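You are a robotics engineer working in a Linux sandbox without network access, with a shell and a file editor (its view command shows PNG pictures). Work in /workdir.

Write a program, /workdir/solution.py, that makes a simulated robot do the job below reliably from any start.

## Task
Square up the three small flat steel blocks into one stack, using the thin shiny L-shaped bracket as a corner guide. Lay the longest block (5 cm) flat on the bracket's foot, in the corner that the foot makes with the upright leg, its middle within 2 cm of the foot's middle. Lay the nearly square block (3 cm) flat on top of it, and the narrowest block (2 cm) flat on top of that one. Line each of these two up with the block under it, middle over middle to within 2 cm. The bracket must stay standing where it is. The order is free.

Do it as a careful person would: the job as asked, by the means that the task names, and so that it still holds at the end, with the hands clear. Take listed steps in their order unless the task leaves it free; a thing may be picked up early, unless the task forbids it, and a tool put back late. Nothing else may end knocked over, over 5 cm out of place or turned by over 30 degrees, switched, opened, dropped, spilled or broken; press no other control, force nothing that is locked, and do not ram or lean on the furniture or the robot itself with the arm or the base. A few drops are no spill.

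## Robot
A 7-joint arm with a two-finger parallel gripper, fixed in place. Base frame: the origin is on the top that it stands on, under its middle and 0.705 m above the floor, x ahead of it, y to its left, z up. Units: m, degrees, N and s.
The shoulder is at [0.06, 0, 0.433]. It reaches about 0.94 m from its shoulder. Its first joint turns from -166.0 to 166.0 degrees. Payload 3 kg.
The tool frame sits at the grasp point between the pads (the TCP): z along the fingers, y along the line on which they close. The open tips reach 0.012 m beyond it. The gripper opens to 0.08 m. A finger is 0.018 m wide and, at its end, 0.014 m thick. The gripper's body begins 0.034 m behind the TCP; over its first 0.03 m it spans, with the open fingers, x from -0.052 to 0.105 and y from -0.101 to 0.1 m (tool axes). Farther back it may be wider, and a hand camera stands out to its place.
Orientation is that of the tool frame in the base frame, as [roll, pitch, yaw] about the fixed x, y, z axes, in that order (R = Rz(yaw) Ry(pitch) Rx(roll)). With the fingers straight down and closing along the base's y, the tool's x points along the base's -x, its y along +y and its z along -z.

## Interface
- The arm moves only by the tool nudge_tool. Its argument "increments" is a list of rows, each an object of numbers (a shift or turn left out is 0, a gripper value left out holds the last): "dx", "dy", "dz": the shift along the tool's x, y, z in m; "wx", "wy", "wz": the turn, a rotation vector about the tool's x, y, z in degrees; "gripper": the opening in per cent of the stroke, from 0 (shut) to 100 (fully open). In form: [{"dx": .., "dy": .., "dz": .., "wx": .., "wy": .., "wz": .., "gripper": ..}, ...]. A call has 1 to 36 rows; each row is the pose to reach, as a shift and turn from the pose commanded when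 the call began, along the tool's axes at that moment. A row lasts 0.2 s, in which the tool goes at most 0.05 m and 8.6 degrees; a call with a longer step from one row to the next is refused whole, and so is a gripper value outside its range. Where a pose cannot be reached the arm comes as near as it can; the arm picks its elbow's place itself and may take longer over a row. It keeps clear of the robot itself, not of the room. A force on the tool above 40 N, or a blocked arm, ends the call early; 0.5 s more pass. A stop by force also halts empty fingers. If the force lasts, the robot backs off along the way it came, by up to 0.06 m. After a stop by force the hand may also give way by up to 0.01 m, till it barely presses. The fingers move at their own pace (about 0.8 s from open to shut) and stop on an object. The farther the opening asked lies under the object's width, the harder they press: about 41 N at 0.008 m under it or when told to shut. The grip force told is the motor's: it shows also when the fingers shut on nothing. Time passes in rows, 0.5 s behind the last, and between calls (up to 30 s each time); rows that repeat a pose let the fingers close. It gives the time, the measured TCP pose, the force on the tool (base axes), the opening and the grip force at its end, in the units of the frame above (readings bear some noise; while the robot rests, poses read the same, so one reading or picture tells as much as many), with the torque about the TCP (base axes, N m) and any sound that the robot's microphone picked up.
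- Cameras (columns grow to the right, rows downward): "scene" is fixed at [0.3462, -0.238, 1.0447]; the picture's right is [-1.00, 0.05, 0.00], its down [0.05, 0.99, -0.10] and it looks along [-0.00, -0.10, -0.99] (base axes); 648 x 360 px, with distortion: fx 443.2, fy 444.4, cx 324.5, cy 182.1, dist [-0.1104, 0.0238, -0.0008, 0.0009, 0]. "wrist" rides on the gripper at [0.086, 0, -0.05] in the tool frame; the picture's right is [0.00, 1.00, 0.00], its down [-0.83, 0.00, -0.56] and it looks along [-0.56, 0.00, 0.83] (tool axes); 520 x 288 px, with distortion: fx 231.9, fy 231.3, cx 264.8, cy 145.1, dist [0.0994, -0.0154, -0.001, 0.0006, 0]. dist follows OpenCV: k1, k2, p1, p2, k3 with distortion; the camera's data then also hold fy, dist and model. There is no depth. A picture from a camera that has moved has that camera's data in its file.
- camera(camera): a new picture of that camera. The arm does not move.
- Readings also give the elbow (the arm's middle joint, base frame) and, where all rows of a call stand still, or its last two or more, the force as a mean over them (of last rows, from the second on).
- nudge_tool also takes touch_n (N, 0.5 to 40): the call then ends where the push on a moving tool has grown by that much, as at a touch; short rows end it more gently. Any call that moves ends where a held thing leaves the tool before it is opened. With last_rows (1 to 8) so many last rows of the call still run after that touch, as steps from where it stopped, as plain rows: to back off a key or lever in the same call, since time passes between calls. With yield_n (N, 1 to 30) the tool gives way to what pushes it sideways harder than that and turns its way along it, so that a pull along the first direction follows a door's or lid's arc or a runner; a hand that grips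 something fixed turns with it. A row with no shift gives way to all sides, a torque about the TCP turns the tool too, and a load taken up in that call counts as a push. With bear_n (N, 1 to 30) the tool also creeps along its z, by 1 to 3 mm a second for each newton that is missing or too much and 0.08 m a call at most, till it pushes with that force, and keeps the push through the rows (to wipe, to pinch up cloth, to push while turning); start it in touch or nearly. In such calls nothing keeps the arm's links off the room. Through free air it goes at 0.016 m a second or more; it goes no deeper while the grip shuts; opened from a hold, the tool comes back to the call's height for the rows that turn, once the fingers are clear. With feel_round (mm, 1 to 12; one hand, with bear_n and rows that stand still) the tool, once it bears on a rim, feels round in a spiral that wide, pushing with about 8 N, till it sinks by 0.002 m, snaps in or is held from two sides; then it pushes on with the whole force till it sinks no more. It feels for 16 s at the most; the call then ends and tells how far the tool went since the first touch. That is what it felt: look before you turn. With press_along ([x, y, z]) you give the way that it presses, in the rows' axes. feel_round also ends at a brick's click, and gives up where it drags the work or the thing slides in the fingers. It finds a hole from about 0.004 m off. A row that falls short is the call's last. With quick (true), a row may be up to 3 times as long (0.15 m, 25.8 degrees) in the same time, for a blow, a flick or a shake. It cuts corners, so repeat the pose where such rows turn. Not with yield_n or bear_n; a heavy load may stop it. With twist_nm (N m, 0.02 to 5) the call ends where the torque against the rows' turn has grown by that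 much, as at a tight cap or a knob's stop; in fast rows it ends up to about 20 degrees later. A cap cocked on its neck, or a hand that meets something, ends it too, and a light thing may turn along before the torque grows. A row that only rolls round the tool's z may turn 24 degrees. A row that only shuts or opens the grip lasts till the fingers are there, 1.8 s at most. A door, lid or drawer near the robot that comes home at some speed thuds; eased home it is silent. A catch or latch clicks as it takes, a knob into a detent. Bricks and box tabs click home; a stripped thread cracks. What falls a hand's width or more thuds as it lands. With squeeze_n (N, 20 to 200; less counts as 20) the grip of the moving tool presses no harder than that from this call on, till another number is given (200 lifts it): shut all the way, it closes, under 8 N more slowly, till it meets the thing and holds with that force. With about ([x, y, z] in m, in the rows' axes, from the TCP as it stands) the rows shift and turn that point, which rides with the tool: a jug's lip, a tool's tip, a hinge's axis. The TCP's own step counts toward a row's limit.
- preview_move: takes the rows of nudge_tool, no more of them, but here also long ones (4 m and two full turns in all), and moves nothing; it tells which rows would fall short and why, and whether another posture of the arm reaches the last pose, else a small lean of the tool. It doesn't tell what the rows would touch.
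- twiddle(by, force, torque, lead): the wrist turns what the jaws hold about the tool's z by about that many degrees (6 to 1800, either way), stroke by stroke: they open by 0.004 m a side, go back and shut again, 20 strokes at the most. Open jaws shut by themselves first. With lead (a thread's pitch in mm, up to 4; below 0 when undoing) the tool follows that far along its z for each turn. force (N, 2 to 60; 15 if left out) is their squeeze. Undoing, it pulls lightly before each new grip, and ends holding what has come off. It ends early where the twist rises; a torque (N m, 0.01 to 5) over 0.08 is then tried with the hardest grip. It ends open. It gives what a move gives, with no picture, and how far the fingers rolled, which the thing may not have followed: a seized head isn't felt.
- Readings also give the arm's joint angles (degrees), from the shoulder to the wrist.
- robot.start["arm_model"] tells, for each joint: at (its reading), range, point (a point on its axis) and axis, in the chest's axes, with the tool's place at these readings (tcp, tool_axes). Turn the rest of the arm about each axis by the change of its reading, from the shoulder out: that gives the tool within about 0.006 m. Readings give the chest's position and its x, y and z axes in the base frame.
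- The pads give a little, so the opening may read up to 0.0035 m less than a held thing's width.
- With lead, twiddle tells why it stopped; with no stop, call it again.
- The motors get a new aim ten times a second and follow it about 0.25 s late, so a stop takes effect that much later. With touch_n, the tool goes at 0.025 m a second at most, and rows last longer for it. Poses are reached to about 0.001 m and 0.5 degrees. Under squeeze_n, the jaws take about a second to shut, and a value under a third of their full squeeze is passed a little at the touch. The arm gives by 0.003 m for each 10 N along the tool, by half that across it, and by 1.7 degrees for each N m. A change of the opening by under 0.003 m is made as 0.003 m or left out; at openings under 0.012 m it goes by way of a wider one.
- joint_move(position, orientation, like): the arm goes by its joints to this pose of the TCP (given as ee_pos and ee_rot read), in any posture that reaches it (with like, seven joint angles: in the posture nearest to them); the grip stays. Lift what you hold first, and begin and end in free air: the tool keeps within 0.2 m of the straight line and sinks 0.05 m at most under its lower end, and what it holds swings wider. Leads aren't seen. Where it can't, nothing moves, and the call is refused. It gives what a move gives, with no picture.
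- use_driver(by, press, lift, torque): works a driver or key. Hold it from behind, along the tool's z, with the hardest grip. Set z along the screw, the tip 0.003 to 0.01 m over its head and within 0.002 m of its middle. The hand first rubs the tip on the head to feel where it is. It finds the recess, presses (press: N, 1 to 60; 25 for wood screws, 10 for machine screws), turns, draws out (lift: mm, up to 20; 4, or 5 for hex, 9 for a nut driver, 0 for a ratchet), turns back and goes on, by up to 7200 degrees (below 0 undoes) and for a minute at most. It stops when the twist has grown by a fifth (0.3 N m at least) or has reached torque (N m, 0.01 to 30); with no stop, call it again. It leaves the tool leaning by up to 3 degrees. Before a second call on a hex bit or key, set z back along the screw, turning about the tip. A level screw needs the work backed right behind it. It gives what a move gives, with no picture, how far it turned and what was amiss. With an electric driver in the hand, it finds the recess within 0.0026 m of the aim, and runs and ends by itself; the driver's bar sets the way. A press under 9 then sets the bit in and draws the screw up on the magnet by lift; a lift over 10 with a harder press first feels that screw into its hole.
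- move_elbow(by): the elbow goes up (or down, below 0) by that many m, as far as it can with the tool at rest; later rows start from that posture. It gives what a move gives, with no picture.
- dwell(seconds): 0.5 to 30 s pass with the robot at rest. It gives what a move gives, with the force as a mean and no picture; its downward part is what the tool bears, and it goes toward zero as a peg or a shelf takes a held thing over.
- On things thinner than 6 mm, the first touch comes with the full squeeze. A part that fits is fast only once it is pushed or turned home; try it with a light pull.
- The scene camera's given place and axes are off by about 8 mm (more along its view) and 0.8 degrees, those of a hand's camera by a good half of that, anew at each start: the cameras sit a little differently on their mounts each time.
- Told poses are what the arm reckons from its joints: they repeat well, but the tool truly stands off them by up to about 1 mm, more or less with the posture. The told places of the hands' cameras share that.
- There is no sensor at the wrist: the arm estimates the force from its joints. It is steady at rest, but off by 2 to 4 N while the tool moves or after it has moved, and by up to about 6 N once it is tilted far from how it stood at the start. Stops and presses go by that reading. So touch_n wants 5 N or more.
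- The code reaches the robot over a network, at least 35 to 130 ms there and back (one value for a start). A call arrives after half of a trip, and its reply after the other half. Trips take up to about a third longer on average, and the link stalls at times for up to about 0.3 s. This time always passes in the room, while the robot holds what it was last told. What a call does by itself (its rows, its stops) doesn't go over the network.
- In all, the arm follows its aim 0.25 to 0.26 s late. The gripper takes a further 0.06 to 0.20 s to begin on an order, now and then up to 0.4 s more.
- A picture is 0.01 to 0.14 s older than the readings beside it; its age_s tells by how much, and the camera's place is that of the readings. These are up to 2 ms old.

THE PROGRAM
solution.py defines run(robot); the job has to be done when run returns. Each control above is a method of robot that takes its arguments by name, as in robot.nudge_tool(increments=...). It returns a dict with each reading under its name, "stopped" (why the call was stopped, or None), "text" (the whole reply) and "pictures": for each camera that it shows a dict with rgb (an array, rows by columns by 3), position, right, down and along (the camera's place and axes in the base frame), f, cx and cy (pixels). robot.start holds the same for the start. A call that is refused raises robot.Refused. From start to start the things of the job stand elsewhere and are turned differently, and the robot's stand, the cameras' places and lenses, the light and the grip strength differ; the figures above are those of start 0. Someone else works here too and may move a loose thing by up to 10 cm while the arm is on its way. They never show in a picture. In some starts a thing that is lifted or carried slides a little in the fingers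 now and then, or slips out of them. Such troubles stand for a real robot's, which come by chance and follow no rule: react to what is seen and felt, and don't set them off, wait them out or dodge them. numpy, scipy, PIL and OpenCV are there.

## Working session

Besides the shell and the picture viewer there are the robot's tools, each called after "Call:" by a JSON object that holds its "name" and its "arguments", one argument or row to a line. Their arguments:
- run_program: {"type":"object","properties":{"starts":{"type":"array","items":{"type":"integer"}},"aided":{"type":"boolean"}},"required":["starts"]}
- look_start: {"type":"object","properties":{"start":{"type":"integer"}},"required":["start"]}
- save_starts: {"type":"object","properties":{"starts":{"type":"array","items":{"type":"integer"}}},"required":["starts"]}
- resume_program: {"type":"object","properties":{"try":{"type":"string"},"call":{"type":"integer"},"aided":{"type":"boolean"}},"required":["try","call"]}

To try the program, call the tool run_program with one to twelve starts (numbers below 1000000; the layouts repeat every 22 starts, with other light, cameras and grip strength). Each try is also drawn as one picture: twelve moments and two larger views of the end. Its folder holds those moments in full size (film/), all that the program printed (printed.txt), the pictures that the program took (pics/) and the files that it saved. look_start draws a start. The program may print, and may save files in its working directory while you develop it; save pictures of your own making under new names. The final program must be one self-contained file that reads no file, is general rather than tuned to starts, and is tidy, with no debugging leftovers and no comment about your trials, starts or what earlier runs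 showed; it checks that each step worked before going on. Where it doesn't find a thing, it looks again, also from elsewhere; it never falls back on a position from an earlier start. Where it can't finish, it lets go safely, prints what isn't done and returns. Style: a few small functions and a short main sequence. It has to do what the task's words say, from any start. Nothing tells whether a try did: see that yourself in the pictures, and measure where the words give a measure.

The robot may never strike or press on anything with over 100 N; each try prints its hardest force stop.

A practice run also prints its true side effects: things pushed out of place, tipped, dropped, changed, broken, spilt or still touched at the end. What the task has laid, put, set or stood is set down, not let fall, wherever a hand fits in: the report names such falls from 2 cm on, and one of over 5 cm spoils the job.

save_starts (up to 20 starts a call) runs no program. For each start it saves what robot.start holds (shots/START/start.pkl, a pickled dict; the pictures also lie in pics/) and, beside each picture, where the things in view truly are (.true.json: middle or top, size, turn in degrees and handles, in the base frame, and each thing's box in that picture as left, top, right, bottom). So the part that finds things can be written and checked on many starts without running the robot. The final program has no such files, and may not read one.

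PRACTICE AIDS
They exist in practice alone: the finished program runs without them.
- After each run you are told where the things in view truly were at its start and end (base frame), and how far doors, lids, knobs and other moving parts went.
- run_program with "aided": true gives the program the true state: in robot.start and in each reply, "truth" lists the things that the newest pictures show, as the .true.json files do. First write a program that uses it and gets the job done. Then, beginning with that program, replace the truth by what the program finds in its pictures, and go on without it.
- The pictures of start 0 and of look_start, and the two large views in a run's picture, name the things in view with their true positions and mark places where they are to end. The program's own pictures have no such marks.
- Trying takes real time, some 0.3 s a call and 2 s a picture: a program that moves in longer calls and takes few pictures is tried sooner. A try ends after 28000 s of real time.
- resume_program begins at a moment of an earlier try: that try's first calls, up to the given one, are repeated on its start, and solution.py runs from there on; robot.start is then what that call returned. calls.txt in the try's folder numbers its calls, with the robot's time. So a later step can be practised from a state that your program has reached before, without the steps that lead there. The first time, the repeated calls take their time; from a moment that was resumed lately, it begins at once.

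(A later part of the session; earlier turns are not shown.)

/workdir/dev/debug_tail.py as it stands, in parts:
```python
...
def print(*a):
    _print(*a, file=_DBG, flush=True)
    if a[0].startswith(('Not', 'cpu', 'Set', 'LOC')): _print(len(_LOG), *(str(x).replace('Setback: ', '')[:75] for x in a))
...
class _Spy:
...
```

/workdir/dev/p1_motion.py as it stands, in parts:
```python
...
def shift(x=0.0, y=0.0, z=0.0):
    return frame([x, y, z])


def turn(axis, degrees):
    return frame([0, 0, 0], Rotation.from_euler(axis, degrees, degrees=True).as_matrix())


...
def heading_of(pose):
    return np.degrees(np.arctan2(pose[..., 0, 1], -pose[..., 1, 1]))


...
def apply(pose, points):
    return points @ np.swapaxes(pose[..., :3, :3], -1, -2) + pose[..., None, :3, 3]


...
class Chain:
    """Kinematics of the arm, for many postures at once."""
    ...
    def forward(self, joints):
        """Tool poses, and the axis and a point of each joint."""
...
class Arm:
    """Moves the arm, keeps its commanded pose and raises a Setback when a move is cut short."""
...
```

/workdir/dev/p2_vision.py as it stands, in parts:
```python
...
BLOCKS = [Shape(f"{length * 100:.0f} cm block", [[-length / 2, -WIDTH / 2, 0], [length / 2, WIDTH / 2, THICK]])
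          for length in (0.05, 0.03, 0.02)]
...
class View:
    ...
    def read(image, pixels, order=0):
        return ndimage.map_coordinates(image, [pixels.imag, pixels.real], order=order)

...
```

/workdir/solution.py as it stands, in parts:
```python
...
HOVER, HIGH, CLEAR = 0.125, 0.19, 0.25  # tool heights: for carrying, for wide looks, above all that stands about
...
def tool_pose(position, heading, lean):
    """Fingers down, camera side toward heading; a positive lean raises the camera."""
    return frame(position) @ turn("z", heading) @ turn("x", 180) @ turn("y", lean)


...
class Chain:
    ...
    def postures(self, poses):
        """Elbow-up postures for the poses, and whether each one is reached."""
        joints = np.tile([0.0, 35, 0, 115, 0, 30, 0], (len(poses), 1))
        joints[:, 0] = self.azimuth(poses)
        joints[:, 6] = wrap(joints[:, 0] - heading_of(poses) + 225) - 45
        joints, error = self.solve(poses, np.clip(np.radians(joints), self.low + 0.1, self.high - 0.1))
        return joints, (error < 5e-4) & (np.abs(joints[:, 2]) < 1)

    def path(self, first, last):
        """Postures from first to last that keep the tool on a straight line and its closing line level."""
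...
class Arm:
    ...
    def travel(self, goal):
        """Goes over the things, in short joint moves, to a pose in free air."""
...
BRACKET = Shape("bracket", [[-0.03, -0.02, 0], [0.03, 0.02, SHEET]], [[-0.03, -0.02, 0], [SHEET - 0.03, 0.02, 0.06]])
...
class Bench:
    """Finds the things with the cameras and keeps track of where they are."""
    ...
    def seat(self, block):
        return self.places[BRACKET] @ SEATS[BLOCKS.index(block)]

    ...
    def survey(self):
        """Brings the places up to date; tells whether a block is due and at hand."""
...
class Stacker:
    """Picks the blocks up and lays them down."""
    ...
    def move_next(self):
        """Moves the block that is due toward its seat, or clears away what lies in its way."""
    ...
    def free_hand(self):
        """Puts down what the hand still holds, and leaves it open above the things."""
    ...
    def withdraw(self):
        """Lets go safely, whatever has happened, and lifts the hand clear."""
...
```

View /workdir/runs/031_start406/film.png

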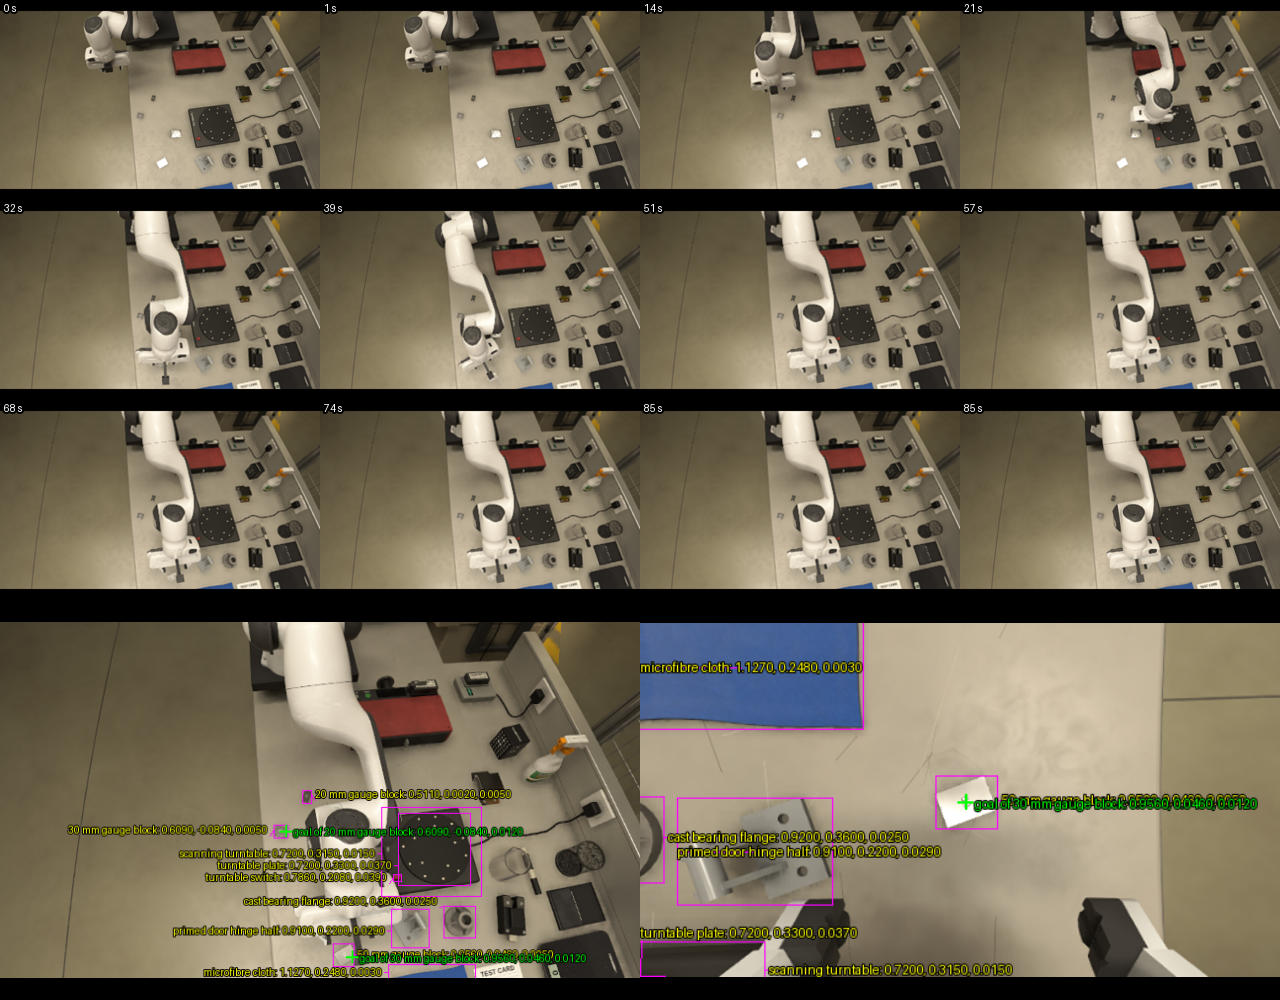

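```bash
cd /workdir/runs/031_start409; ls; grep -n -i -B3 -A1 "refus" calls.txt | cut -c1-420 | head -70; cat printed.txt
```

```text
calls.txt
film
film.png
pics
printed.txt
solution.py
Setback: a block slipped out of the fingers
Setback: a move was refused: it found no way there; nothing moved
Setback: a move was refused: it found no way there; nothing moved
Setback: a move was refused: it found no way there; nothing moved
Setback: a move was refused: it found no way there; nothing moved
Setback: a move was refused: it found no way there; nothing moved
Setback: a move was refused: it found no way there; nothing moved
Setback: a move was refused: it found no way there; nothing moved
Setback: a block slipped out of the fingers
Setback: a block slipped out of the fingers
```

```bash
cd /workdir/runs/031_start409; wc -l calls.txt; cut -c1-200 calls.txt | sed -n 60,150p; cat /workdir/dev/lib.py | head -80; cat /workdir/dev/build.sh
```

```text
357 calls.txt
60 98.0 s nudge_tool
61 99.9 s nudge_tool
62 101.9 s nudge_tool
63 103.5 s nudge_tool
64 105.2 s nudge_tool
65 106.3 s nudge_tool
66 107.8 s nudge_tool
67 109.2 s joint_move
68 110.7 s joint_move
69 112.7 s joint_move
70 117.7 s joint_move
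71 117.7 s camera
72 120.5 s joint_move
73 120.5 s camera
74 123.6 s joint_move
75 123.6 s camera
76 126.6 s joint_move
77 126.7 s camera
78 130.4 s joint_move
79 131.4 s joint_move
80 131.5 s camera
81 134.9 s joint_move
82 135.0 s camera
83 138.1 s joint_move
84 138.1 s camera
85 141.1 s joint_move
86 141.1 s camera
87 144.7 s nudge_tool
88 146.4 s joint_move
89 147.4 s joint_move
90 147.5 s camera
91 148.5 s nudge_tool
92 152.4 s nudge_tool
93 152.5 s camera
94 153.5 s nudge_tool
95 155.4 s nudge_tool
96 157.4 s nudge_tool
97 159.1 s nudge_tool
98 161.1 s nudge_tool
99 163.0 s joint_move
100 166.4 s joint_move
101 167.8 s joint_move
102 169.0 s joint_move
103 173.7 s nudge_tool
104 174.7 s nudge_tool
105 175.9 s nudge_tool
106 176.9 s nudge_tool
107 178.7 s nudge_tool
108 179.8 s nudge_tool
109 181.6 s joint_move
110 183.0 s joint_move
111 184.8 s joint_move
112 187.2 s joint_move
113 189.3 s joint_move
114 189.3 s camera
115 192.0 s joint_move
116 192.1 s camera
117 195.1 s joint_move
118 195.2 s camera
119 198.2 s joint_move
120 198.2 s camera
121 201.9 s joint_move
122 203.0 s joint_move
123 203.0 s camera
124 205.9 s joint_move
125 207.4 s joint_move
126 207.4 s camera
127 209.4 s joint_move
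128 212.0 s joint_move
129 213.2 s joint_move
130 213.3 s camera
131 216.6 s joint_move
132 216.7 s camera
133 219.8 s nudge_tool
134 221.6 s joint_move
135 222.6 s nudge_tool
136 224.5 s nudge_tool
137 225.6 s nudge_tool
138 227.3 s nudge_tool
139 228.5 s nudge_tool
140 230.3 s nudge_tool
141 231.5 s nudge_tool
142 233.4 s nudge_tool
143 234.4 s nudge_tool
144 236.4 s nudge_tool
145 237.7 s nudge_tool
146 239.8 s nudge_tool
147 240.9 s nudge_tool
148 242.7 s nudge_tool
149 245.0 s joint_move
150 246.8 s joint_move
from collections import namedtuple
import pickle,sys,itertools,time,glob,json
exec(open('/workdir/dev/p1_motion.py').read())
exec(open('/workdir/dev/p2_vision.py').read())
exec(open('/workdir/dev/p3_job.py').read())
sys.path.insert(0,'/workdir/dev')
from mont import mont
NAME={'angle bracket':BRACKET,'50 mm gauge block':BLOCKS[0],'30 mm gauge block':BLOCKS[1],'20 mm gauge block':BLOCKS[2]}
def true_poses(truth):
    out={}
    for t in truth:
        if t['name'] in NAME:
            c=t['centre']; z=c[2]-t['size'][2]/2
            out[NAME[t['name']]]=shift(c[0],c[1],0 if z<0.0012 else z)@turn('z',t['yaw'])
    return out
def draw(im,view,shape,pose,col,S=1):
    px,n,w=view.outline(shape,np.linalg.inv(view.pose)@pose[None])
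    for p,ww in zip(px[0],w[0]):
        if ww>0: cv2.circle(im,(int(round((p.real+.5)*S-.5)),int(round((p.imag+.5)*S-.5))),1 if ww>.31 and S>1 else 0,col,-1)
def yaw(p): return np.degrees(np.arctan2(p[...,1,0],p[...,0,0]))
FINGER0=np.array([(x,y,z) for x in (-.01,.01) for y,z in ((-.002,.012),(.015,.012),(-.002,-.012),(.005,-.04),(.05,-.034))])
def wview(pic,reply,mount=np.eye(4)):
    v=View(pic,mount)
    for side in (1,-1): v.hide(read_pose(reply),[(FINGER0+[0,reply['width']/2,0])*[1,side,1]],0)
    return v
np.set_printoptions(precision=2,suppress=True,linewidth=200)
def lview(e,mount=None):
    m=e['mount'] if mount is None else mount
    view=View(e['pic'],np.eye(4) if m is None else m)
    finger = np.concatenate(FINGER.corners)+[0,e['reply']['width']/2,0]
    return view.without(e['cmd'],[finger,finger*[1,-1,1]],5)
def logs(*pats):
    for pat in pats:
        for d in sorted(glob.glob(f'/workdir/runs/{pat}/log.pkl')):
            yield d.split('/')[-2], pickle.load(open(d,'rb'))
def tpose(e,shape):
    t=[t for t in e['truth'] if NAME.get(t['name']) is shape]
    return true_poses(t).get(shape)
#!/bin/bash
cd /workdir/dev; cat p1_motion.py p2_vision.py p3_job.py > ../solution.py
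[ "$1" = final ] || cat debug_tail.py >> ../solution.py
[ -n "$1" -a "$1" != final ] && sed "s/__KINDS__/'$1'.split(',')/" sabotage_tail.py >> ../solution.py
python3 -m py_compile ../solution.py; rm -rf ../__pycache__; wc -l ../solution.py
```

View /workdir/runs/031_start409/film.png

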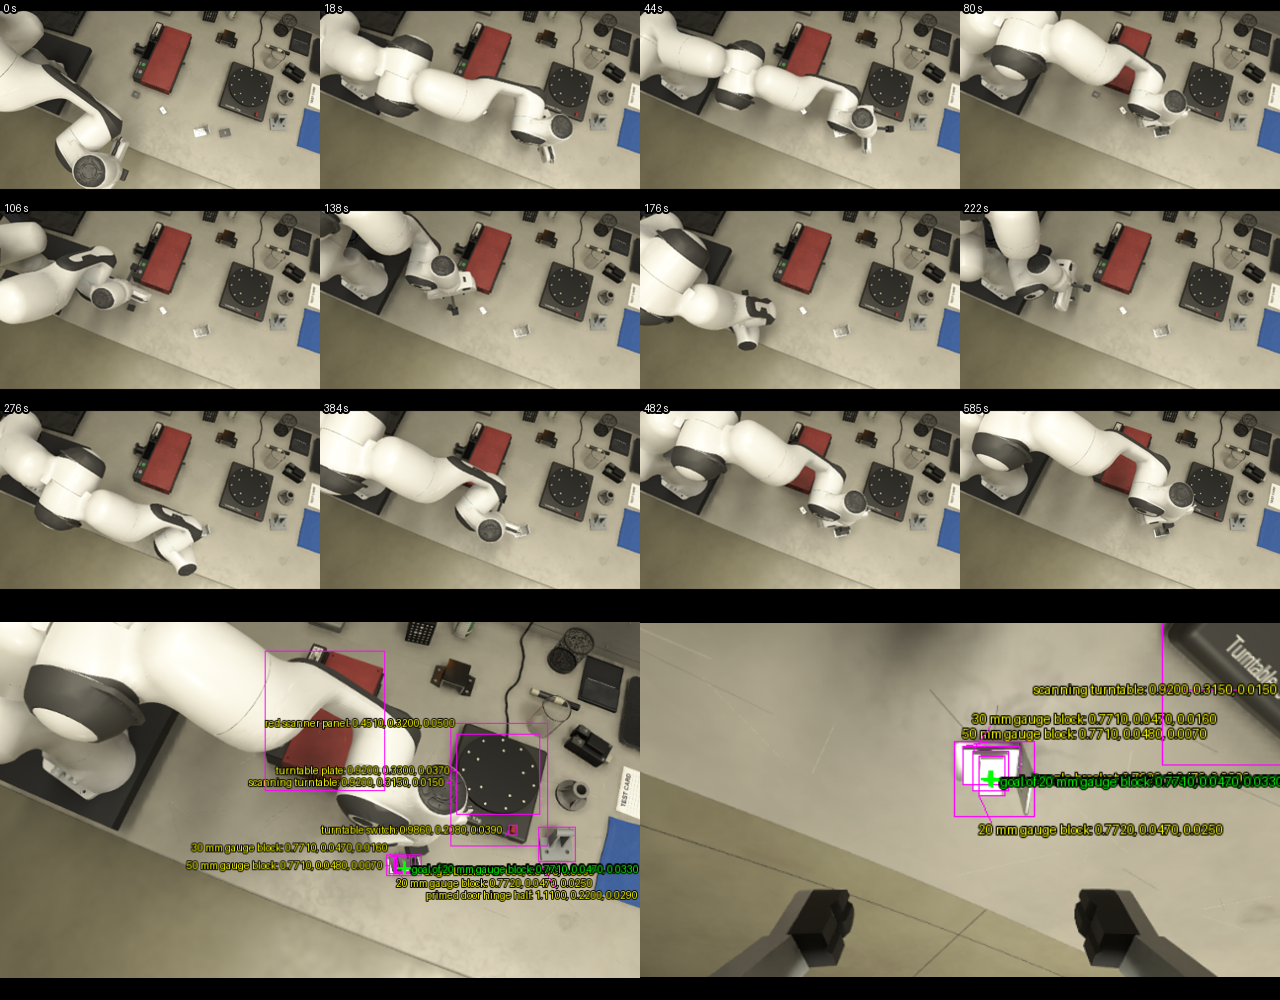

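```bash
cd /workdir/dev; mkdir -p old/v4; cp p1_motion.py p2_vision.py p3_job.py ../solution.py old/v4/; cat debug_tail.py; ls /workdir/shots | head -3
cat > /tmp/reach.py <<'E'
exec(open('/workdir/dev/lib.py').read())
from scipy.optimize import minimize
import os
d=sorted(os.listdir('/workdir/shots'))[0]
st=pickle.load(open(f'/workdir/shots/{d}/start.pkl','rb'))
ch=Chain(st); lo,hi=ch.low-0.04,ch.high+0.04
print(d, ch.point[1])
for w in (0,0.08):
    tips=np.array([(x,s*(w/2+y),0.012) for x in (-.009,.009) for y in (0,.014) for s in (1,-1)])
    best=0
    for k in range(8):
      for seed in range(4):
        rng=np.random.default_rng(seed)
        f=lambda q: apply(ch.forward(q[None])[0][0],tips)
        r=minimize(lambda q:-np.hypot(*(f(q)[k,:2]-ch.point[0,:2])), np.clip(np.radians([0,80,0,40,0,60,0])+rng.normal(0,.3,7),lo,hi), bounds=list(zip(lo,hi)),
          constraints=[dict(type='ineq',fun=lambda q: np.r_[f(q)[:,2],0.009-f(q)[k,2]])],method='SLSQP')
        if r.success: best=max(best,-r.fun)
    print('opening',w,'farthest fingertip at block height, from the first axis',round(best,4))
c=apply(shift(0.956,0.046)@turn('z',111),BLOCKS[0].corners[0])
print('nearest corner of the block',np.hypot(c[:,0]-0.06,c[:,1]).min())
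E
python3 /tmp/reach.py
```

```text
# ---- development tail
import pickle as _pk, time as _time
np.set_printoptions(precision=4, suppress=True, linewidth=200)
_LOG = []
_DBG = open('debug.txt', 'w'); _print = print
def print(*a):
    _print(*a, file=_DBG, flush=True)
    if a[0].startswith(('Not', 'cpu', 'Set', 'LOC')): _print(len(_LOG), *(str(x).replace('Setback: ', '')[:75] for x in a))
_run = run
def _fmt(p): return f"[{p[0,3]:.4f} {p[1,3]:.4f} {p[2,3]:.4f}] yaw {yaw_of(p):.1f}"
def _wrap(cls, name, show):
    f = getattr(cls, name)
    def g(self, *a, **k):
        r = f(self, *a, **k); show(self, r, *a, **k); return r
    setattr(cls, name, g)
_T = {}
def _truth(r):
    for t in r.get('truth', []) or []: _T[t['name'][:2]] = t
def _photo(self, view):
    _LOG.append(dict(kind='view', pic=_T.get('pic'), truth=_T.get('truth'), cmd=self.arm.pose.copy(), reply={k: v for k, v in self.arm.reply.items() if k not in ('truth', 'pictures')}, mount=self.mount, places={s.name: p for s, p in self.places.items()}, stacked=len(self.stacked()), who=[f.function for f in __import__('inspect').stack()[2:6]]))
    p = self.arm.pose
    print(f"  pic {len(_LOG)-1} t={self.arm.reply['t']:.1f} at {p[:3,3].round(3)} h {heading_of(p):.0f} lean {np.degrees(np.arcsin(p[2,0])):.0f}", _LOG[-1]['who'][:3])
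_wrap(Bench, 'photograph', _photo)
_wrap(Bench, 'believe', lambda self, r, view, found: print('     seen', [(s.shape.name, _fmt(s.pose), f'{s.trust:.2f} {s.shown:.2f}', self.places.get(s.shape) is s.pose) for s in found]) if found else None)
_wrap(Stacker, 'plan', lambda self, r, block, aside: print(f"PLAN {block.name} from {_fmt(self.bench.places[block])} to {_fmt(r[1])} aside {aside} span {r[0].span:.3f} lean {np.degrees(np.arcsin(r[0].hold[2,0])):.0f} offset {r[0].hold[:2,3]} cost {r[0].cost:.2f}"))
_wrap(Arm, 'lower', lambda self, r, goal, speed, force: print(f"     lower touch={r} z {self.pose[2,3]:.4f} goal {goal[2,3]:.4f} F {self.reply['ft_force']}") if r or speed < .01 else None)
_wrap(Bench, 'calibrate', lambda self, r: print('MOUNT', self.mount[:3, 3], _fmt(self.places[BRACKET])))
_wrap(Bench, 'review', lambda self, r: print('REVIEW', len(self.stacked()), [((np.linalg.inv(self.seat(b)) @ self.places[b])[:3, 3] * 1e3).round(1) for b in BLOCKS if b in self.places and self.height(b) > 0]))
_locate = locate
def locate(block, *a):
    r = _locate(block, *a); print(f"LOCATE {block.name} {_fmt(r[0])} tilt {np.degrees(np.arccos(min(1, r[0][2,2]))):.0f} support {r[1]:.2f}"); return r
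_refit = refit
def refit(shape, views, pose, *a, **k):
    r = _refit(shape, views, pose, *a, **k); d = np.linalg.inv(pose) @ r[0]
    print(f"     refit {shape.name} n={len(views)} support {r[1]:.2f} moved {(d[:3,3]*1e3).round(1)} {yaw_of(d):.1f}"); return r
class _Spy:
    def __init__(self, robot): self._r = robot; self.start = robot.start; self.Refused = robot.Refused; self.low = 1
    def camera(self, **k):
        r = self._r.camera(**k); _T['pic'] = r['pictures'][k['camera']]; _T['truth'] = r.get('truth'); return r
    def __getattr__(self, name):
        f = getattr(self._r, name)
        def g(**k):
            r = f(**k)
            if r.get('stopped') and 'as much as was asked' not in r['stopped']: print('     STOP', name, r['t'], r['ee_pos'], r['stopped'], r.get('sound'))
            return r
        return g
def run(robot):
    t0 = _time.process_time()
    try: _run(_Spy(robot))
    finally:
        print('cpu', _time.process_time() - t0); _pk.dump(_LOG, open('log.pkl', 'wb'))
_wrap(Bench, 'inspect', lambda self, r, block, views, spot: print('LOCATED up %.2f' % self.places[block][2, 2], [round(float(number_shown(views, s)), 2) for s in self.places[block] @ SIDES]) if block in self.places else None)
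_wrap(Stacker, 'ramp', lambda self, r, tool: print('RAMP from', tool[:3, 3].round(3), 'need', self.inward(tool).round(3), 'got', (r - tool)[:2, 3].round(3)))
_wrap(Stacker, 'plan', lambda self, r, *a: print('EDGE', sorted({(round(yaw_of(b) / 5) * 5, round(float(np.linalg.inv(b)[0, 3]), 2)) for b in self.borders})))
0
1
10
0 [0.06 0.   0.43]
opening 0 farthest fingertip at block height, from the first axis 0.8602
opening 0.08 farthest fingertip at block height, from the first axis 0.8838
nearest corner of the block 0.8729842760712211
```

```bash
cd /workdir/dev; cat >> debug_tail.py <<'E'
_call = Arm.call
def _call2(self, control, goal, **k):
    try: return _call(self, control, goal, **k)
    except Setback as s:
        if 'refused' in str(s):
            print('REFUSED from', np.round(self.reply['joint angles']), self.pose[:3, 3].round(3), 'to', np.round(k.get('like', [])), goal[:3, 3].round(3), 'h %.0f lean %.0f' % (heading_of(goal), np.degrees(np.arcsin(goal[2, 0]))), 'aim', self.aim[:3, 3].round(3), 'h %.0f lean %.0f' % (heading_of(self.aim), np.degrees(np.arcsin(self.aim[2, 0]))))
        raise
Arm.call = _call2
E
./build.sh; grep -n -i -B8 -A3 refus /workdir/runs/030_start370/debug.txt | cut -c1-200
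```

```text
1064 ../solution.py
22-EDGE [(90, 0.13), (90, 0.14)]
23-  pic 8 t=47.8 at [ 0.89  -0.104  0.125] h 12 lean 30 ['confirm', 'pick', 'move_next']
24-     refit 5 cm block n=1 support 0.91 moved [ 0.4 -0.8  0. ] -0.4
25-  pic 9 t=52.9 at [ 0.889 -0.105  0.046] h 11 lean 30 ['confirm', 'pick', 'move_next']
26-     refit 5 cm block n=1 support 0.80 moved [ 0.  -1.2  0. ] 1.0
27-     lower touch=False z 0.0159 goal 0.0159 F [1.1, 0.7, 2.3]
28-RAMP from [ 0.888 -0.105  0.016] need [0.    0.097 0.   ] got [0.    0.097]
29-RAMP from [0.804 0.006 0.016] need [0. 0. 0.] got [0. 0.]
30:Setback: a move was refused: it found no way there; nothing moved
31-RAMP from [0.8   0.007 0.016] need [0. 0. 0.] got [0. 0.]
32:Setback: a move was refused: it found no way there; nothing moved
33-RAMP from [0.807 0.    0.016] need [0. 0. 0.] got [0. 0.]
34-     lower touch=True z 0.0165 goal 0.0109 F [-1.2, -1.5, 1.2]
35-  pic 10 t=82.8 at [ 0.619 -0.043  0.125] h -27 lean 0 ['look_at', 'circle', 'review']
```

Call:
{"name": "resume_program", "arguments": {
  "try": "031_start409",
  "call": 132,
  "aided": true
}}

```text
start 409: the program ran to its end; ended at 701 s after 198 calls; force stops 0; side effects: gauge block tipped; picture: runs/032_start409/film.png
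truly, at the start (base frame, m): 50 mm gauge block middle [0.879, 0.083, 0.005], turned 32.0 degrees; angle bracket middle [0.769, 0.047, 0.03], turned -147.0 degrees; 30 mm gauge block middle [0.421, 0.105, 0.005], turned 87.0 degrees; 20 mm gauge block middle [0.572, 0.078, 0.005], turned -126.0 degrees
truly, at the end (base frame, m): 50 mm gauge block middle [0.771, 0.048, 0.007], turned 33.0 degrees; angle bracket middle [0.769, 0.047, 0.03], turned -147.0 degrees; 20 mm gauge block middle [0.572, 0.078, 0.005], turned -126.0 degrees
truly, parts that move: scanner power key slides from 0 (shut) to 2 (open) mm: -0 at the start, -0 to -0 on the way, -0 at the end; scanner scan key slides from 0 (shut) to 2 (open) mm: -0 at the start, -0 to -0 on the way, -0 at the end; lens shutter slides from 0 (shut) to 34 (open) mm: 0 at the start, 0 to 0 on the way, 0 at the end; battery latch turns from 0 (shut) to 90 (open) degrees: 0 at the start, 0 to 0 on the way, 0 at the end; turntable switch slides from 0 (shut) to 18 (open) mm: 0 at the start, 0 to 0 on the way, 0 at the end; turntable plate turns from 0 (shut) to 360 (open) degrees: 0 at the start, 0 to 0 on the way, 0 at the end; matting spray trigger turns from 0 (shut) to 20 (open) degrees: -0 at the start, -0 to -0 on the way, -0 at the end
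24 LOCATE 5 cm block [0.8731 0.1955 0.0141] yaw 0.7 tilt 87 support 0.41
36 Not done: the 5 cm block is not on the stack.
36 Not done: the 3 cm block is not on the stack.
36 Not done: the 2 cm block is not on the stack.
36 cpu 19.257722278
```

```bash
cd /workdir/dev; head -30 /workdir/runs/032_start409/debug.txt | cut -c1-220; python3 - <<'E'
import pickle
L=pickle.load(open('/workdir/runs/032_start409/log.pkl','rb'))
for e in L:
    for t in e['truth'] or []:
        if t['name'].startswith('30'): print(t); break
    else: continue
    break
E
ls /workdir/runs/031_start409/pics | sed -n 30,75p | tr '\n' ' '; cat sabotage_tail.py | head -60
```

```text
  pic 0 t=227.3 at [0.564 0.095 0.19 ] h 33 lean 20 ['look_at', 'find', 'survey']
     seen [('2 cm block', '[0.5723 0.0776 0.0000] yaw 54.2', '0.83 1.00', True), ('3 cm block', '[0.7625 0.0417 0.0000] yaw 32.4', '0.81 0.52', False)]
  pic 1 t=238.8 at [0.764 0.046 0.19 ] h 53 lean 20 ['look_at', 'follow', 'find']
     seen [('bracket', '[0.7696 0.0461 0.0000] yaw -147.5', '0.73 1.00', True)]
     seen [('2 cm block', '[0.5753 0.0757 0.0000] yaw 55.0', '0.89 0.56', False)]
  pic 2 t=256.2 at [0.611 0.645 0.25 ] h 113 lean 35 ['look_at', 'find', 'survey']
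     seen [('2 cm block', '[0.7177 0.7246 0.0000] yaw 10.3', '0.65 1.00', False), ('3 cm block', '[0.9277 0.6955 0.0000] yaw -1.0', '0.60 0.92', False), ('5 cm block', '[0.8631 0.7345 0.0000] yaw -75.0', '0.50 1.00', Fal
  pic 3 t=269.0 at [0.302 0.168 0.25 ] h 143 lean 20 ['look_at', 'find', 'survey']
     seen [('2 cm block', '[0.3244 0.0346 0.0000] yaw -59.5', '0.60 1.00', False)]
  pic 4 t=288.8 at [0.66  0.464 0.25 ] h -107 lean 0 ['look_at', 'find', 'survey']
     seen [('5 cm block', '[0.7119 0.5614 0.0000] yaw -90.0', '0.52 1.00', False), ('5 cm block', '[0.3471 0.8215 0.0000] yaw 1.3', '0.57 0.86', False), ('5 cm block', '[0.6139 0.6520 0.0000] yaw 8.9', '0.49 1.00', False
  pic 5 t=298.3 at [0.286 0.351 0.25 ] h 3 lean 35 ['look_at', 'find', 'survey']
     seen [('5 cm block', '[0.3471 0.6861 0.0000] yaw -0.4', '0.64 0.74', False), ('3 cm block', '[0.3221 0.0349 0.0000] yaw -89.1', '0.58 0.97', False), ('3 cm block', '[0.4009 0.6233 0.0000] yaw -87.7', '0.46 1.00', Fa
REFUSED from [-34. -26. 110. 150.  89.   8. -48.] [0.299 0.379 0.244] to [ -85.  -11.  147.  151.    7.   -1. -148.] [0.317 0.423 0.235] h -123 lean -21 aim [0.41 0.64 0.19] h -37 lean 0
  pic 6 t=308.3 at [0.32  0.051 0.25 ] h 113 lean 20 ['look_at', 'find', 'survey']
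     seen [('2 cm block', '[0.5722 0.0782 0.0000] yaw 54.8', '0.94 1.00', True), ('2 cm block', '[0.3209 0.0379 0.0000] yaw -56.2', '0.57 1.00', False)]
  pic 7 t=327.0 at [ 0.734 -0.044  0.19 ] h -137 lean 0 ['look_at', 'find', 'survey']
     seen [('2 cm block', '[0.5736 0.0756 0.0000] yaw 54.8', '0.84 0.98', False), ('3 cm block', '[1.2205 -0.1511 0.0000] yaw -87.6', '0.86 0.61', False)]
  pic 8 t=343.4 at [0.534 0.137 0.19 ] h -47 lean 20 ['look_at', 'find', 'survey']
     seen [('2 cm block', '[0.5716 0.0775 0.0000] yaw 54.8', '0.96 1.00', True)]
  pic 9 t=349.4 at [0.539 0.087 0.19 ] h 83 lean 0 ['look_at', 'find', 'survey']
     seen [('2 cm block', '[0.5718 0.0752 0.0000] yaw 54.5', '0.95 1.00', True), ('5 cm block', '[0.7603 -0.1521 0.0000] yaw 0.2', '0.62 0.76', False), ('5 cm block', '[0.8201 -0.1532 0.0000] yaw 0.3', '0.55 1.00', False
  pic 10 t=363.9 at [0.714 0.122 0.19 ] h -167 lean 0 ['look_at', 'find', 'survey']
     seen [('5 cm block', '[0.8201 0.2182 0.0000] yaw -85.1', '0.43 1.00', False)]
  pic 11 t=374.7 at [0.663 0.137 0.19 ] h -57 lean 20 ['look_at', 'find', 'survey']
     seen [('2 cm block', '[0.5733 0.0773 0.0000] yaw 55.4', '0.90 1.00', True)]
  pic 12 t=381.4 at [0.706 0.073 0.19 ] h 53 lean 0 ['look_at', 'find', 'survey']
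     seen [('2 cm block', '[0.5734 0.0761 0.0000] yaw 53.5', '0.92 1.00', True)]
  pic 13 t=398.1 at [ 0.715 -0.098  0.19 ] h 163 lean 0 ['look_at', 'find', 'survey']
     seen [('5 cm block', '[1.1030 0.1990 0.0000] yaw 19.1', '0.70 0.53', False)]
{'name': '30 mm gauge block', 'centre': [0.321, 0.039, 0.015], 'size': [0.03, 0.035, 0.009], 'yaw': 120.0, 'tilt': 90, 'foot_top_z': [0.0, 0.03]}
056_wrist.png 058_wrist.json 058_wrist.png 061_wrist.json 061_wrist.png 064_wrist.json 064_wrist.png 070_wrist.json 070_wrist.png 074_wrist.json 074_wrist.png 089_wrist.json 089_wrist.png 092_wrist.json 092_wrist.png 094_wrist.json 094_wrist.png 096_wrist.json 096_wrist.png 100_wrist.json 100_wrist.png 102_wrist.json 102_wrist.png 105_wrist.json 105_wrist.png 107_wrist.json 107_wrist.png 112_wrist.json 112_wrist.png 115_wrist.json 115_wrist.png 140_wrist.json 140_wrist.png 142_wrist.json 142_wrist.png 144_wrist.json 144_wrist.png 147_wrist.json 147_wrist.png 150_wrist.json 150_wrist.png 153_wrist.json 153_wrist.png 158_wrist.json 158_wrist.png 160_wrist.json 
# ---- practice harness: makes awkward situations on purpose
_rng = np.random.default_rng()
_KINDS = __KINDS__
_done = set()
_plan0, _pick0, _grasps0 = Stacker.plan, Stacker.pick, grasps
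_now = {}
def _plan(self, block, aside):
    global grasps
    _now['kind'] = None
    if block not in _done and self.bench.height(block) == 0 and not aside:
        _now['kind'] = _rng.choice(_KINDS)
    if _now['kind'] == 'stand':
        w = _grasps0(block, 1.0); lean = np.degrees(np.arctan2(w.hold[:, 2, 0], -w.hold[:, 2, 2]))
        along = np.einsum('ni,ni->n', w.hold[:, :2, 3], w.hold[:, :2, 0])
        ok = (np.abs(lean - 40) < 1) & (along < -0.001) & (w.cost < 4) & (np.abs(w.entry - w.hold).max((1, 2)) < 1e-6) & ((w.span == WIDTH) == (_rng.random() < .5))
        starts = self.bench.places[block] @ FLIPS
        h = self.hazard(starts[:, None] @ w.entry[ok], w.span[ok] + 0.024, block)
        if np.isfinite(h.min()) and h.min() < 4:
            i, j = np.unravel_index(h.argmin(), h.shape); self.bench.places[block] = starts[i]
            return Grasp(*(v[ok][j] for v in w)), starts[i]
        _now['kind'] = None
    return _plan0(self, block, aside)
def _letgo(self):
    arm = self.arm
    arm.robot.nudge_tool(increments=[{'gripper': 100}]); arm.held = 0
    arm.reply = arm.robot.nudge_tool(increments=[{'gripper': 100}]); arm.rise()
    raise Setback('harness ' + _now['kind'])
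def _pick(self, block, grasp):
    _pick0(self, block, grasp)
    kind, arm, bench = _now['kind'], self.arm, self.bench
    if kind in (None, 'none'): return
    _done.add(block)
    if kind == 'stand':
        spots = self.free_spots(block); d = np.hypot(spots[:, 0, 3] - .06, spots[:, 1, 3])
        tools = at_height(spots @ grasp.hold @ turn('y', -76), 0.04)
        c = self.hazard(tools, 0.08, block) + 3 * _rng.random(len(tools))
        tool = tools[c.argmin()]
        arm.travel(at_height(tool, HOVER)); arm.lower(at_height(tool, 0.0), 0.02, 6)
    elif kind == 'seat':
        ends = bench.seat(block) @ FLIPS; end = ends[self.hazard(ends @ grasp.hold, 0.06, block).argmin()]
        off = _rng.uniform(0.005, 0.035)
        arm.travel(at_height(self.back(end, off) @ grasp.hold, HOVER))
        z = _rng.uniform(0.05, HOVER); print('Set harness', round(off, 3), round(z, 3))
        arm.lower(at_height(arm.pose, z), 0.025, 8)
    elif kind == 'other':
        others = [b for b in BLOCKS if b in bench.places and bench.height(b) == 0]
        if not others: return
        a = _rng.uniform(0, 6.28); r = _rng.uniform(0.005, 0.035)
        tools = np.array([tool_pose([*(bench.places[others[0]][:2, 3] + r * np.array([np.cos(a), np.sin(a)])), 0.06], h, np.degrees(np.arcsin(arm.pose[2, 0]))) for h in range(0, 360, 20)])
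        tool = tools[(self.hazard(tools, 0.08, block) + _rng.random(len(tools))).argmin()]
        arm.travel(at_height(tool, HOVER)); arm.lower(at_height(tool, 0.045), 0.025, 8)
    _letgo(self)
Stacker.plan, Stacker.pick = _plan, _pick
if 'flip' in _KINDS:
    _state = {}; _ns0 = number_shown; _rel0 = Bench.release
    def number_shown(views, pose): return _ns0(views, pose) * (-1 if 1 in _state.values() else 1)
    def _plan(self, block, aside):
        st = _state.get(block, 0)
        if st == 0: self.bench.places[block] = self.bench.places[block] @ SIDES[1]; self.bench.tumbled.add(block); _state[block] = 1
```

```bash
cd /workdir/dev; ./build.sh; cat >> ../solution.py <<'E'
import glob as _glob, json as _json
def run(robot):
    robot = _Spy(robot)
    arm = Arm(robot); bench = Bench(arm); st = Stacker(arm, bench)
    print('Set joints', robot.start['joint angles'])
    bench.mount = np.eye(4)
    bench.places[BRACKET] = shift(0.769, 0.047) @ turn('z', -147)
    bench.places[BLOCKS[0]] = bench.seat(BLOCKS[0])
    bench.places[BLOCKS[2]] = shift(0.572, 0.078) @ turn('z', -126)
    bench.table += [np.array(p) for p in ([0.879, 0.083], [0.769, 0.047], [0.421, 0.105], [0.572, 0.078])]
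    bench.tumbled.add(BLOCKS[1]); bench.traces[BLOCKS[1]] = np.array([0.321, 0.039])
    for _ in range(12):
        try:
            st.free_hand(); bench.survey(); st.move_next(); break
        except Setback as s: print(f'Setback: {s}')
    st.withdraw()
E
```

```text
1064 ../solution.py
```

Call:
{"name": "resume_program", "arguments": {
  "try": "031_start409",
  "call": 120,
  "aided": true
}}

```text
start 409: the program ran to its end; ended at 358 s after 91 calls; force stops 0; side effects: gauge block tipped; picture: runs/033_start409/film.png
truly, at the start (base frame, m): 50 mm gauge block middle [0.879, 0.083, 0.005], turned 32.0 degrees; angle bracket middle [0.769, 0.047, 0.03], turned -147.0 degrees; 30 mm gauge block middle [0.421, 0.105, 0.005], turned 87.0 degrees; 20 mm gauge block middle [0.572, 0.078, 0.005], turned -126.0 degrees
truly, at the end (base frame, m): 50 mm gauge block middle [0.771, 0.048, 0.007], turned 33.0 degrees; angle bracket middle [0.769, 0.047, 0.03], turned -147.0 degrees; 30 mm gauge block middle [0.68, 0.04, 0.015], turned 60.0 degrees; lens shutter middle [0.576, 0.307, 0.037], slid to 0.0 (shut 0.0, open 0.034); red scanner panel middle [0.451, 0.32, 0.05], turned 0.0 degrees; turntable switch middle [0.986, 0.208, 0.039], slid to 0.0 (shut 0.0, open 0.018); scanning turntable middle [0.92, 0.315, 0.015], turned 0.0 degrees; turntable plate middle [0.92, 0.33, 0.037], turned to 0.0 degrees (shut 0.0, open 360.0)
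truly, parts that move: scanner power key slides from 0 (shut) to 2 (open) mm: -0 at the start, -0 to -0 on the way, -0 at the end; scanner scan key slides from 0 (shut) to 2 (open) mm: -0 at the start, -0 to -0 on the way, -0 at the end; lens shutter slides from 0 (shut) to 34 (open) mm: 0 at the start, 0 to 0 on the way, 0 at the end; battery latch turns from 0 (shut) to 90 (open) degrees: 0 at the start, 0 to 0 on the way, 0 at the end; turntable switch slides from 0 (shut) to 18 (open) mm: 0 at the start, 0 to 0 on the way, 0 at the end; turntable plate turns from 0 (shut) to 360 (open) degrees: 0 at the start, 0 to 0 on the way, 0 at the end
0 Set joints [6.5, 47.7, -1.3, 94.4, 1.6, 37.7, 61.3]
3 LOCATE 3 cm block [0.3189 0.0419 0.0127] yaw -90.9 tilt 89 support 0.81
3 LOCATED up -0.01 [0.03, -0.23]
5 a move was refused: it found no way there; nothing moved
13 LOCATE 3 cm block [0.3184 0.0402 0.0131] yaw -112.9 tilt 90 support 0.77
13 LOCATED up -0.00 [0.0, -0.08]
14 the 3 cm block is not where it was
18 LOCATE 3 cm block [0.3263 0.0361 0.0124] yaw 163.5 tilt 90 support 0.72
18 LOCATED up 0.01 [0.07, -0.29]
```

```bash
cut -c1-230 /workdir/runs/033_start409/debug.txt
```

```text
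Set joints [6.5, 47.7, -1.3, 94.4, 1.6, 37.7, 61.3]
  pic 0 t=204.6 at [0.318 0.043 0.19 ] h 123 lean 20 ['look_at', 'follow', 'find']
     seen [('2 cm block', '[0.5709 0.0783 0.0000] yaw 56.1', '0.91 0.92', False)]
REFUSED from [ 26.   3. -20. 172. -23.  18.  43.] [0.312 0.029 0.149] to [  4.   8. -18. 172. -80.  -2.  20.] [0.302 0.027 0.145] h 170 lean -1 aim [0.292 0.02  0.125] h -147 lean 0
  pic 1 t=213.8 at [0.34  0.01  0.125] h -57 lean 0 ['look_at', 'follow', 'find']
     seen [('2 cm block', '[0.3178 0.0462 0.0000] yaw -59.5', '0.68 1.00', False), ('3 cm block', '[0.3975 0.1737 0.0000] yaw 0.9', '0.46 0.68', False)]
  pic 2 t=216.3 at [0.35  0.058 0.125] h 33 lean 0 ['look_at', 'follow', 'find']
LOCATE 3 cm block [0.3189 0.0419 0.0127] yaw -90.9 tilt 89 support 0.81
LOCATED up -0.01 [0.03, -0.23]
PLAN 3 cm block from [0.3236 0.0342 0.0128] yaw 89.1 to [0.3178 0.0361 0.0157] yaw 60.0 aside False span 0.035 lean 40 offset [ 0.006 -0.   ] cost 12.56
EDGE []
  pic 3 t=226.3 at [0.327 0.028 0.125] h 121 lean 49 ['confirm', 'pick', 'move_next']
     refit 3 cm block n=1 support 0.90 moved [ 0.2  0.3 -0. ] -0.9
  pic 4 t=231.3 at [0.327 0.028 0.049] h 121 lean 49 ['confirm', 'pick', 'move_next']
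     refit 3 cm block n=1 support 0.59 moved [-2. -0. -0.] -2.6
     lower touch=False z 0.0188 goal 0.0188 F [0.4, 2.4, 2.6]
RAMP from [0.327 0.028 0.019] need [0. 0. 0.] got [0. 0.]
RAMP from [0.315 0.031 0.022] need [0. 0. 0.] got [0. 0.]
REFUSED from [ 13.  23. -22. 151.  51.  60.   1.] [0.327 0.028 0.125] to [-32.  14.  31. 165.  99.  24. -49.] [0.323 0.029 0.125] h 72 lean 31 aim [0.315 0.031 0.125] h 60 lean 45
Setback: a move was refused: it found no way there; nothing moved
RAMP from [0.329 0.035 0.022] need [0. 0. 0.] got [0. 0.]
     lower touch=True z 0.0234 goal 0.0173 F [0.9, 0.5, 1.0]
  pic 5 t=258.2 at [0.765 0.058 0.125] h 53 lean 0 ['look_at', 'circle', 'review']
  pic 6 t=266.4 at [0.771 0.007 0.125] h -57 lean 0 ['look_at', 'circle', 'review']
  pic 7 t=270.2 at [0.74  0.028 0.125] h -147 lean 0 ['look_at', 'circle', 'review']
  pic 8 t=274.0 at [0.733 0.065 0.125] h 123 lean 0 ['look_at', 'circle', 'review']
     refit bracket n=4 support 0.75 moved [0.1 0.8 0. ] -0.3
     refit stack n=4 support 0.78 moved [0.2 1.  0. ] -0.2
     refit top face n=4 support 0.88 moved [0.7 0.2 0. ] -0.4
REVIEW 1 [array([ 0.5, -0.8,  0. ])]
  pic 9 t=280.4 at [0.321 0.042 0.19 ] h 123 lean 20 ['look_at', 'follow', 'find']
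     seen [('2 cm block', '[0.5712 0.0783 0.0000] yaw 55.4', '0.89 0.95', False)]
  pic 10 t=284.6 at [0.334 0.044 0.125] h -147 lean 20 ['look_at', 'follow', 'find']
     seen [('3 cm block', '[0.3981 0.1745 0.0000] yaw 83.5', '0.65 0.51', False)]
  pic 11 t=287.9 at [0.343 0.009 0.125] h -57 lean 0 ['look_at', 'follow', 'find']
     seen [('2 cm block', '[0.3169 0.0454 0.0000] yaw -30.5', '0.68 1.00', False)]
  pic 12 t=290.2 at [0.353 0.057 0.125] h 33 lean 0 ['look_at', 'follow', 'find']
LOCATE 3 cm block [0.3184 0.0402 0.0131] yaw -112.9 tilt 90 support 0.77
LOCATED up -0.00 [0.0, -0.08]
PLAN 3 cm block from [0.3262 0.0357 0.0131] yaw 67.1 to [0.4000 0.0355 0.0157] yaw 90.0 aside False span 0.035 lean 40 offset [ 0.006 -0.   ] cost 12.56
EDGE []
  pic 13 t=300.2 at [0.332 0.032 0.125] h 150 lean 50 ['confirm', 'pick', 'move_next']
     refit 3 cm block n=1 support 0.43 moved [-3.   0.3 -0. ] -2.8
Setback: the 3 cm block is not where it was
  pic 14 t=303.9 at [0.323 0.04  0.19 ] h 130 lean 20 ['look_at', 'follow', 'find']
     seen [('2 cm block', '[0.3162 0.0459 0.0000] yaw -36.0', '0.52 1.00', False)]
  pic 15 t=308.6 at [0.32  0.002 0.125] h -100 lean 0 ['look_at', 'follow', 'find']
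     seen [('2 cm block', '[0.5650 0.0763 0.0000] yaw 53.7', '0.84 1.00', False)]
  pic 16 t=311.6 at [0.348 0.009 0.125] h -50 lean 0 ['look_at', 'follow', 'find']
     seen [('2 cm block', '[0.3193 0.0404 0.0000] yaw -33.5', '0.63 1.00', False)]
  pic 17 t=318.0 at [0.343 0.065 0.125] h 60 lean 0 ['look_at', 'follow', 'find']
LOCATE 3 cm block [0.3263 0.0361 0.0124] yaw 163.5 tilt 90 support 0.72
LOCATED up 0.01 [0.07, -0.29]
PLAN 3 cm block from [0.3263 0.0361 0.0124] yaw 163.5 to [0.6778 0.0361 0.0157] yaw -120.0 aside False span 0.035 lean -60 offset [-0.006 -0.   ] cost 14.30
EDGE [(90, 0.13), (90, 0.14)]
  pic 18 t=328.9 at [0.331 0.033 0.125] h -30 lean -30 ['confirm', 'pick', 'move_next']
     refit 3 cm block n=1 support 0.73 moved [-2.7 -0.5  0. ] 1.5
  pic 19 t=334.0 at [0.331 0.033 0.048] h -30 lean -30 ['confirm', 'pick', 'move_next']
     refit 3 cm block n=1 support 0.61 moved [-0.5 -0.5 -0. ] -0.4
     lower touch=False z 0.0183 goal 0.0183 F [0.5, 1.8, 1.7]
RAMP from [0.331 0.033 0.018] need [0. 0. 0.] got [0. 0.]
RAMP from [0.675 0.032 0.022] need [0. 0. 0.] got [0. 0.]
     lower touch=True z 0.0197 goal 0.0172 F [-0.5, 0.7, 0.9]
```

```bash
cd /workdir/runs; for d in 02[0-9]_* 03[01]_*; do n=$(cat $d/printed.txt 2>/dev/null | grep -c -i "refused"); [ "$n" != 0 ] && echo $d $n; done; ls -d 02[0-9]_* 03[01]_* | wc -l; cat 02[0-9]_*/printed.txt 03[01]_*/printed.txt | sed 's/^[0-9]* //; s/Setback: //; s/[235] cm/N cm/' | grep -v -E "^(cpu|LOC)" | cut -c1-70 | sort | uniq -c | sort -rn | head -30
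```

```text
027_start324 2
029_start362 6
030_start370 2
031_start409 7
79
     90 a block slipped out of the fingers
     22 the N cm block is not where it was
     18 the hand met something on its way to the N cm block
     17 a move was refused: it found no way there; nothing moved
     15 there is no way to move the N cm block
     12 Not done: the N cm block is not on the stack.
      7 the bracket is not where it was
      1 the N cm block does not sit well in the fingers
      1 nothing bears the N cm block
```

```bash
cd /workdir/runs; grep -n -i -B4 -A1 refus 029_start362/debug.txt | cut -c1-200 | head -70
```

```text
23-     refit 5 cm block n=1 support 0.85 moved [ 0.8 -0.   0. ] 1.6
24-     lower touch=False z 0.0154 goal 0.0154 F [0.4, -1.3, 1.3]
25-RAMP from [0.871 0.    0.015] need [ 0. -0.  0.] got [0. 0.]
26-RAMP from [0.8   0.033 0.015] need [ 0. -0.  0.] got [0. 0.]
27:Setback: a move was refused: it found no way there; nothing moved
28-RAMP from [ 0.797 -0.006  0.015] need [ 0. -0.  0.] got [0. 0.]
29:Setback: a move was refused: it found no way there; nothing moved
30-RAMP from [ 0.76  -0.007  0.015] need [ 0. -0.  0.] got [0. 0.]
31:Setback: a move was refused: it found no way there; nothing moved
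32-RAMP from [ 0.757 -0.006  0.015] need [ 0. -0.  0.] got [0. 0.]
33:Setback: a move was refused: it found no way there; nothing moved
34-RAMP from [ 0.8   -0.007  0.015] need [ 0. -0.  0.] got [0. 0.]
35:Setback: a move was refused: it found no way there; nothing moved
36-RAMP from [ 0.764 -0.006  0.015] need [ 0. -0.  0.] got [0. 0.]
37:Setback: a move was refused: it found no way there; nothing moved
38-RAMP from [0.794 0.004 0.015] need [ 0. -0.  0.] got [0. 0.]
```

```bash
cd /workdir/runs; sed -n 20,48p 030_start370/calls.txt | tr '\n' ';'; echo; sed -n 18,22p 030_start370/debug.txt | cut -c1-200; sed -n 20,45p 029_start362/calls.txt | tr '\n' ';'; sed -n 15,22p 029_start362/debug.txt | cut -c1-200
```

```text
20 32.7 s joint_move;21 34.5 s joint_move;22 34.5 s camera;23 36.7 s nudge_tool;24 40.5 s joint_move;25 42.1 s joint_move;26 44.9 s joint_move;27 46.5 s joint_move;28 47.8 s joint_move;29 47.9 s camera;30 48.9 s nudge_tool;31 52.9 s nudge_tool;32 53.0 s camera;33 54.0 s nudge_tool;34 55.7 s nudge_tool;35 57.5 s nudge_tool;36 59.0 s nudge_tool;37 61.4 s nudge_tool;38 63.1 s joint_move;39 64.8 s joint_move;40 67.3 s joint_move;41 68.4 s joint_move;42 73.4 s nudge_tool;43 74.3 s nudge_tool;44 77.0 s nudge_tool;45 78.1 s nudge_tool;46 80.1 s nudge_tool;47 81.2 s nudge_tool;48 82.8 s joint_move;
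MOUNT [-0.0001 -0.0027 -0.002 ] [0.6165 -0.0417 0.0000] yaw 153.1
  pic 7 t=34.5 at [ 0.888 -0.106  0.19 ] h 43 lean 20 ['look_at', 'follow', 'find']
     seen [('5 cm block', '[0.8834 -0.1070 0.0000] yaw -63.2', '0.90 1.00', True), ('2 cm block', '[0.6781 0.0207 0.0000] yaw 6.6', '0.91 1.00', False)]
PLAN 5 cm block from [0.8834 -0.1070 0.0000] yaw -63.2 to [0.8000 0.0000 0.0000] yaw -30.0 aside False span 0.050 lean 30 offset [0.    0.007] cost 3.05
EDGE [(90, 0.13), (90, 0.14)]
20 31.0 s camera;21 32.2 s nudge_tool;22 36.2 s nudge_tool;23 36.4 s camera;24 37.5 s nudge_tool;25 39.4 s nudge_tool;26 41.2 s nudge_tool;27 43.2 s nudge_tool;28 45.3 s nudge_tool;29 47.6 s joint_move;30 50.1 s joint_move;31 54.6 s joint_move;32 55.7 s joint_move;33 60.7 s nudge_tool;34 61.8 s nudge_tool;35 64.5 s nudge_tool;36 66.0 s nudge_tool;37 68.0 s nudge_tool;38 69.1 s nudge_tool;39 71.4 s joint_move;40 71.5 s camera;41 74.7 s joint_move;42 74.9 s camera;43 78.0 s joint_move;44 78.2 s camera;45 85.5 s joint_move;MOUNT [-0.0043 -0.002   0.0052] [0.7348 0.0993 0.0000] yaw 85.7
EDGE [0.6450 0.1920 0.0000] yaw -89.9 origin margin 0.191
  pic 6 t=26.8 at [0.887 0.003 0.19 ] h -5 lean 20 ['look_at', 'follow', 'find']
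     seen [('5 cm block', '[0.8789 0.0037 0.0000] yaw -68.8', '0.82 1.00', True), ('5 cm block', '[0.8905 0.2089 0.0000] yaw -69.4', '0.55 1.00', False), ('3 cm block', '[0.8971 0.2571 0.0000] yaw 18.
PLAN 5 cm block from [0.8789 0.0037 0.0000] yaw -68.8 to [0.8000 0.0400 0.0000] yaw 0.0 aside False span 0.050 lean 20 offset [-0.    -0.007] cost 1.30
  pic 7 t=30.9 at [0.872 0.001 0.125] h 21 lean 20 ['confirm', 'pick', 'move_next']
     refit 5 cm block n=1 support 0.81 moved [-0.1 -1.4  0. ] -1.9
  pic 8 t=36.2 at [0.871 0.001 0.045] h 19 lean 20 ['confirm', 'pick', 'move_next']
```

```bash
cd /workdir/dev; ./build.sh; cat >> ../solution.py <<'E'
def run(robot):
    arm = Arm(robot); ch = arm.chain
    q = np.radians(robot.start['joint angles'])
    print('Set joints', robot.start['joint angles'], arm.pose[:3, 3].round(3))
    print('range', robot.start['arm_model']['range'])
    goal = shift(0.8, 0) @ turn('z', -30) @ tool_pose([0, 0.007, HOVER], 90, 30)
    posture = ch.postures(goal[None])[0][0]
    print('goal', np.degrees(posture).round())
    for like in ch.path(q, posture): print(np.degrees(like).round(), ch.forward(like[None])[0][0][:3, 3])
    try: arm.travel(goal); print('Set ok')
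    except Setback as s: print(f'Setback: {s}')
E
```

```text
1064 ../solution.py
```

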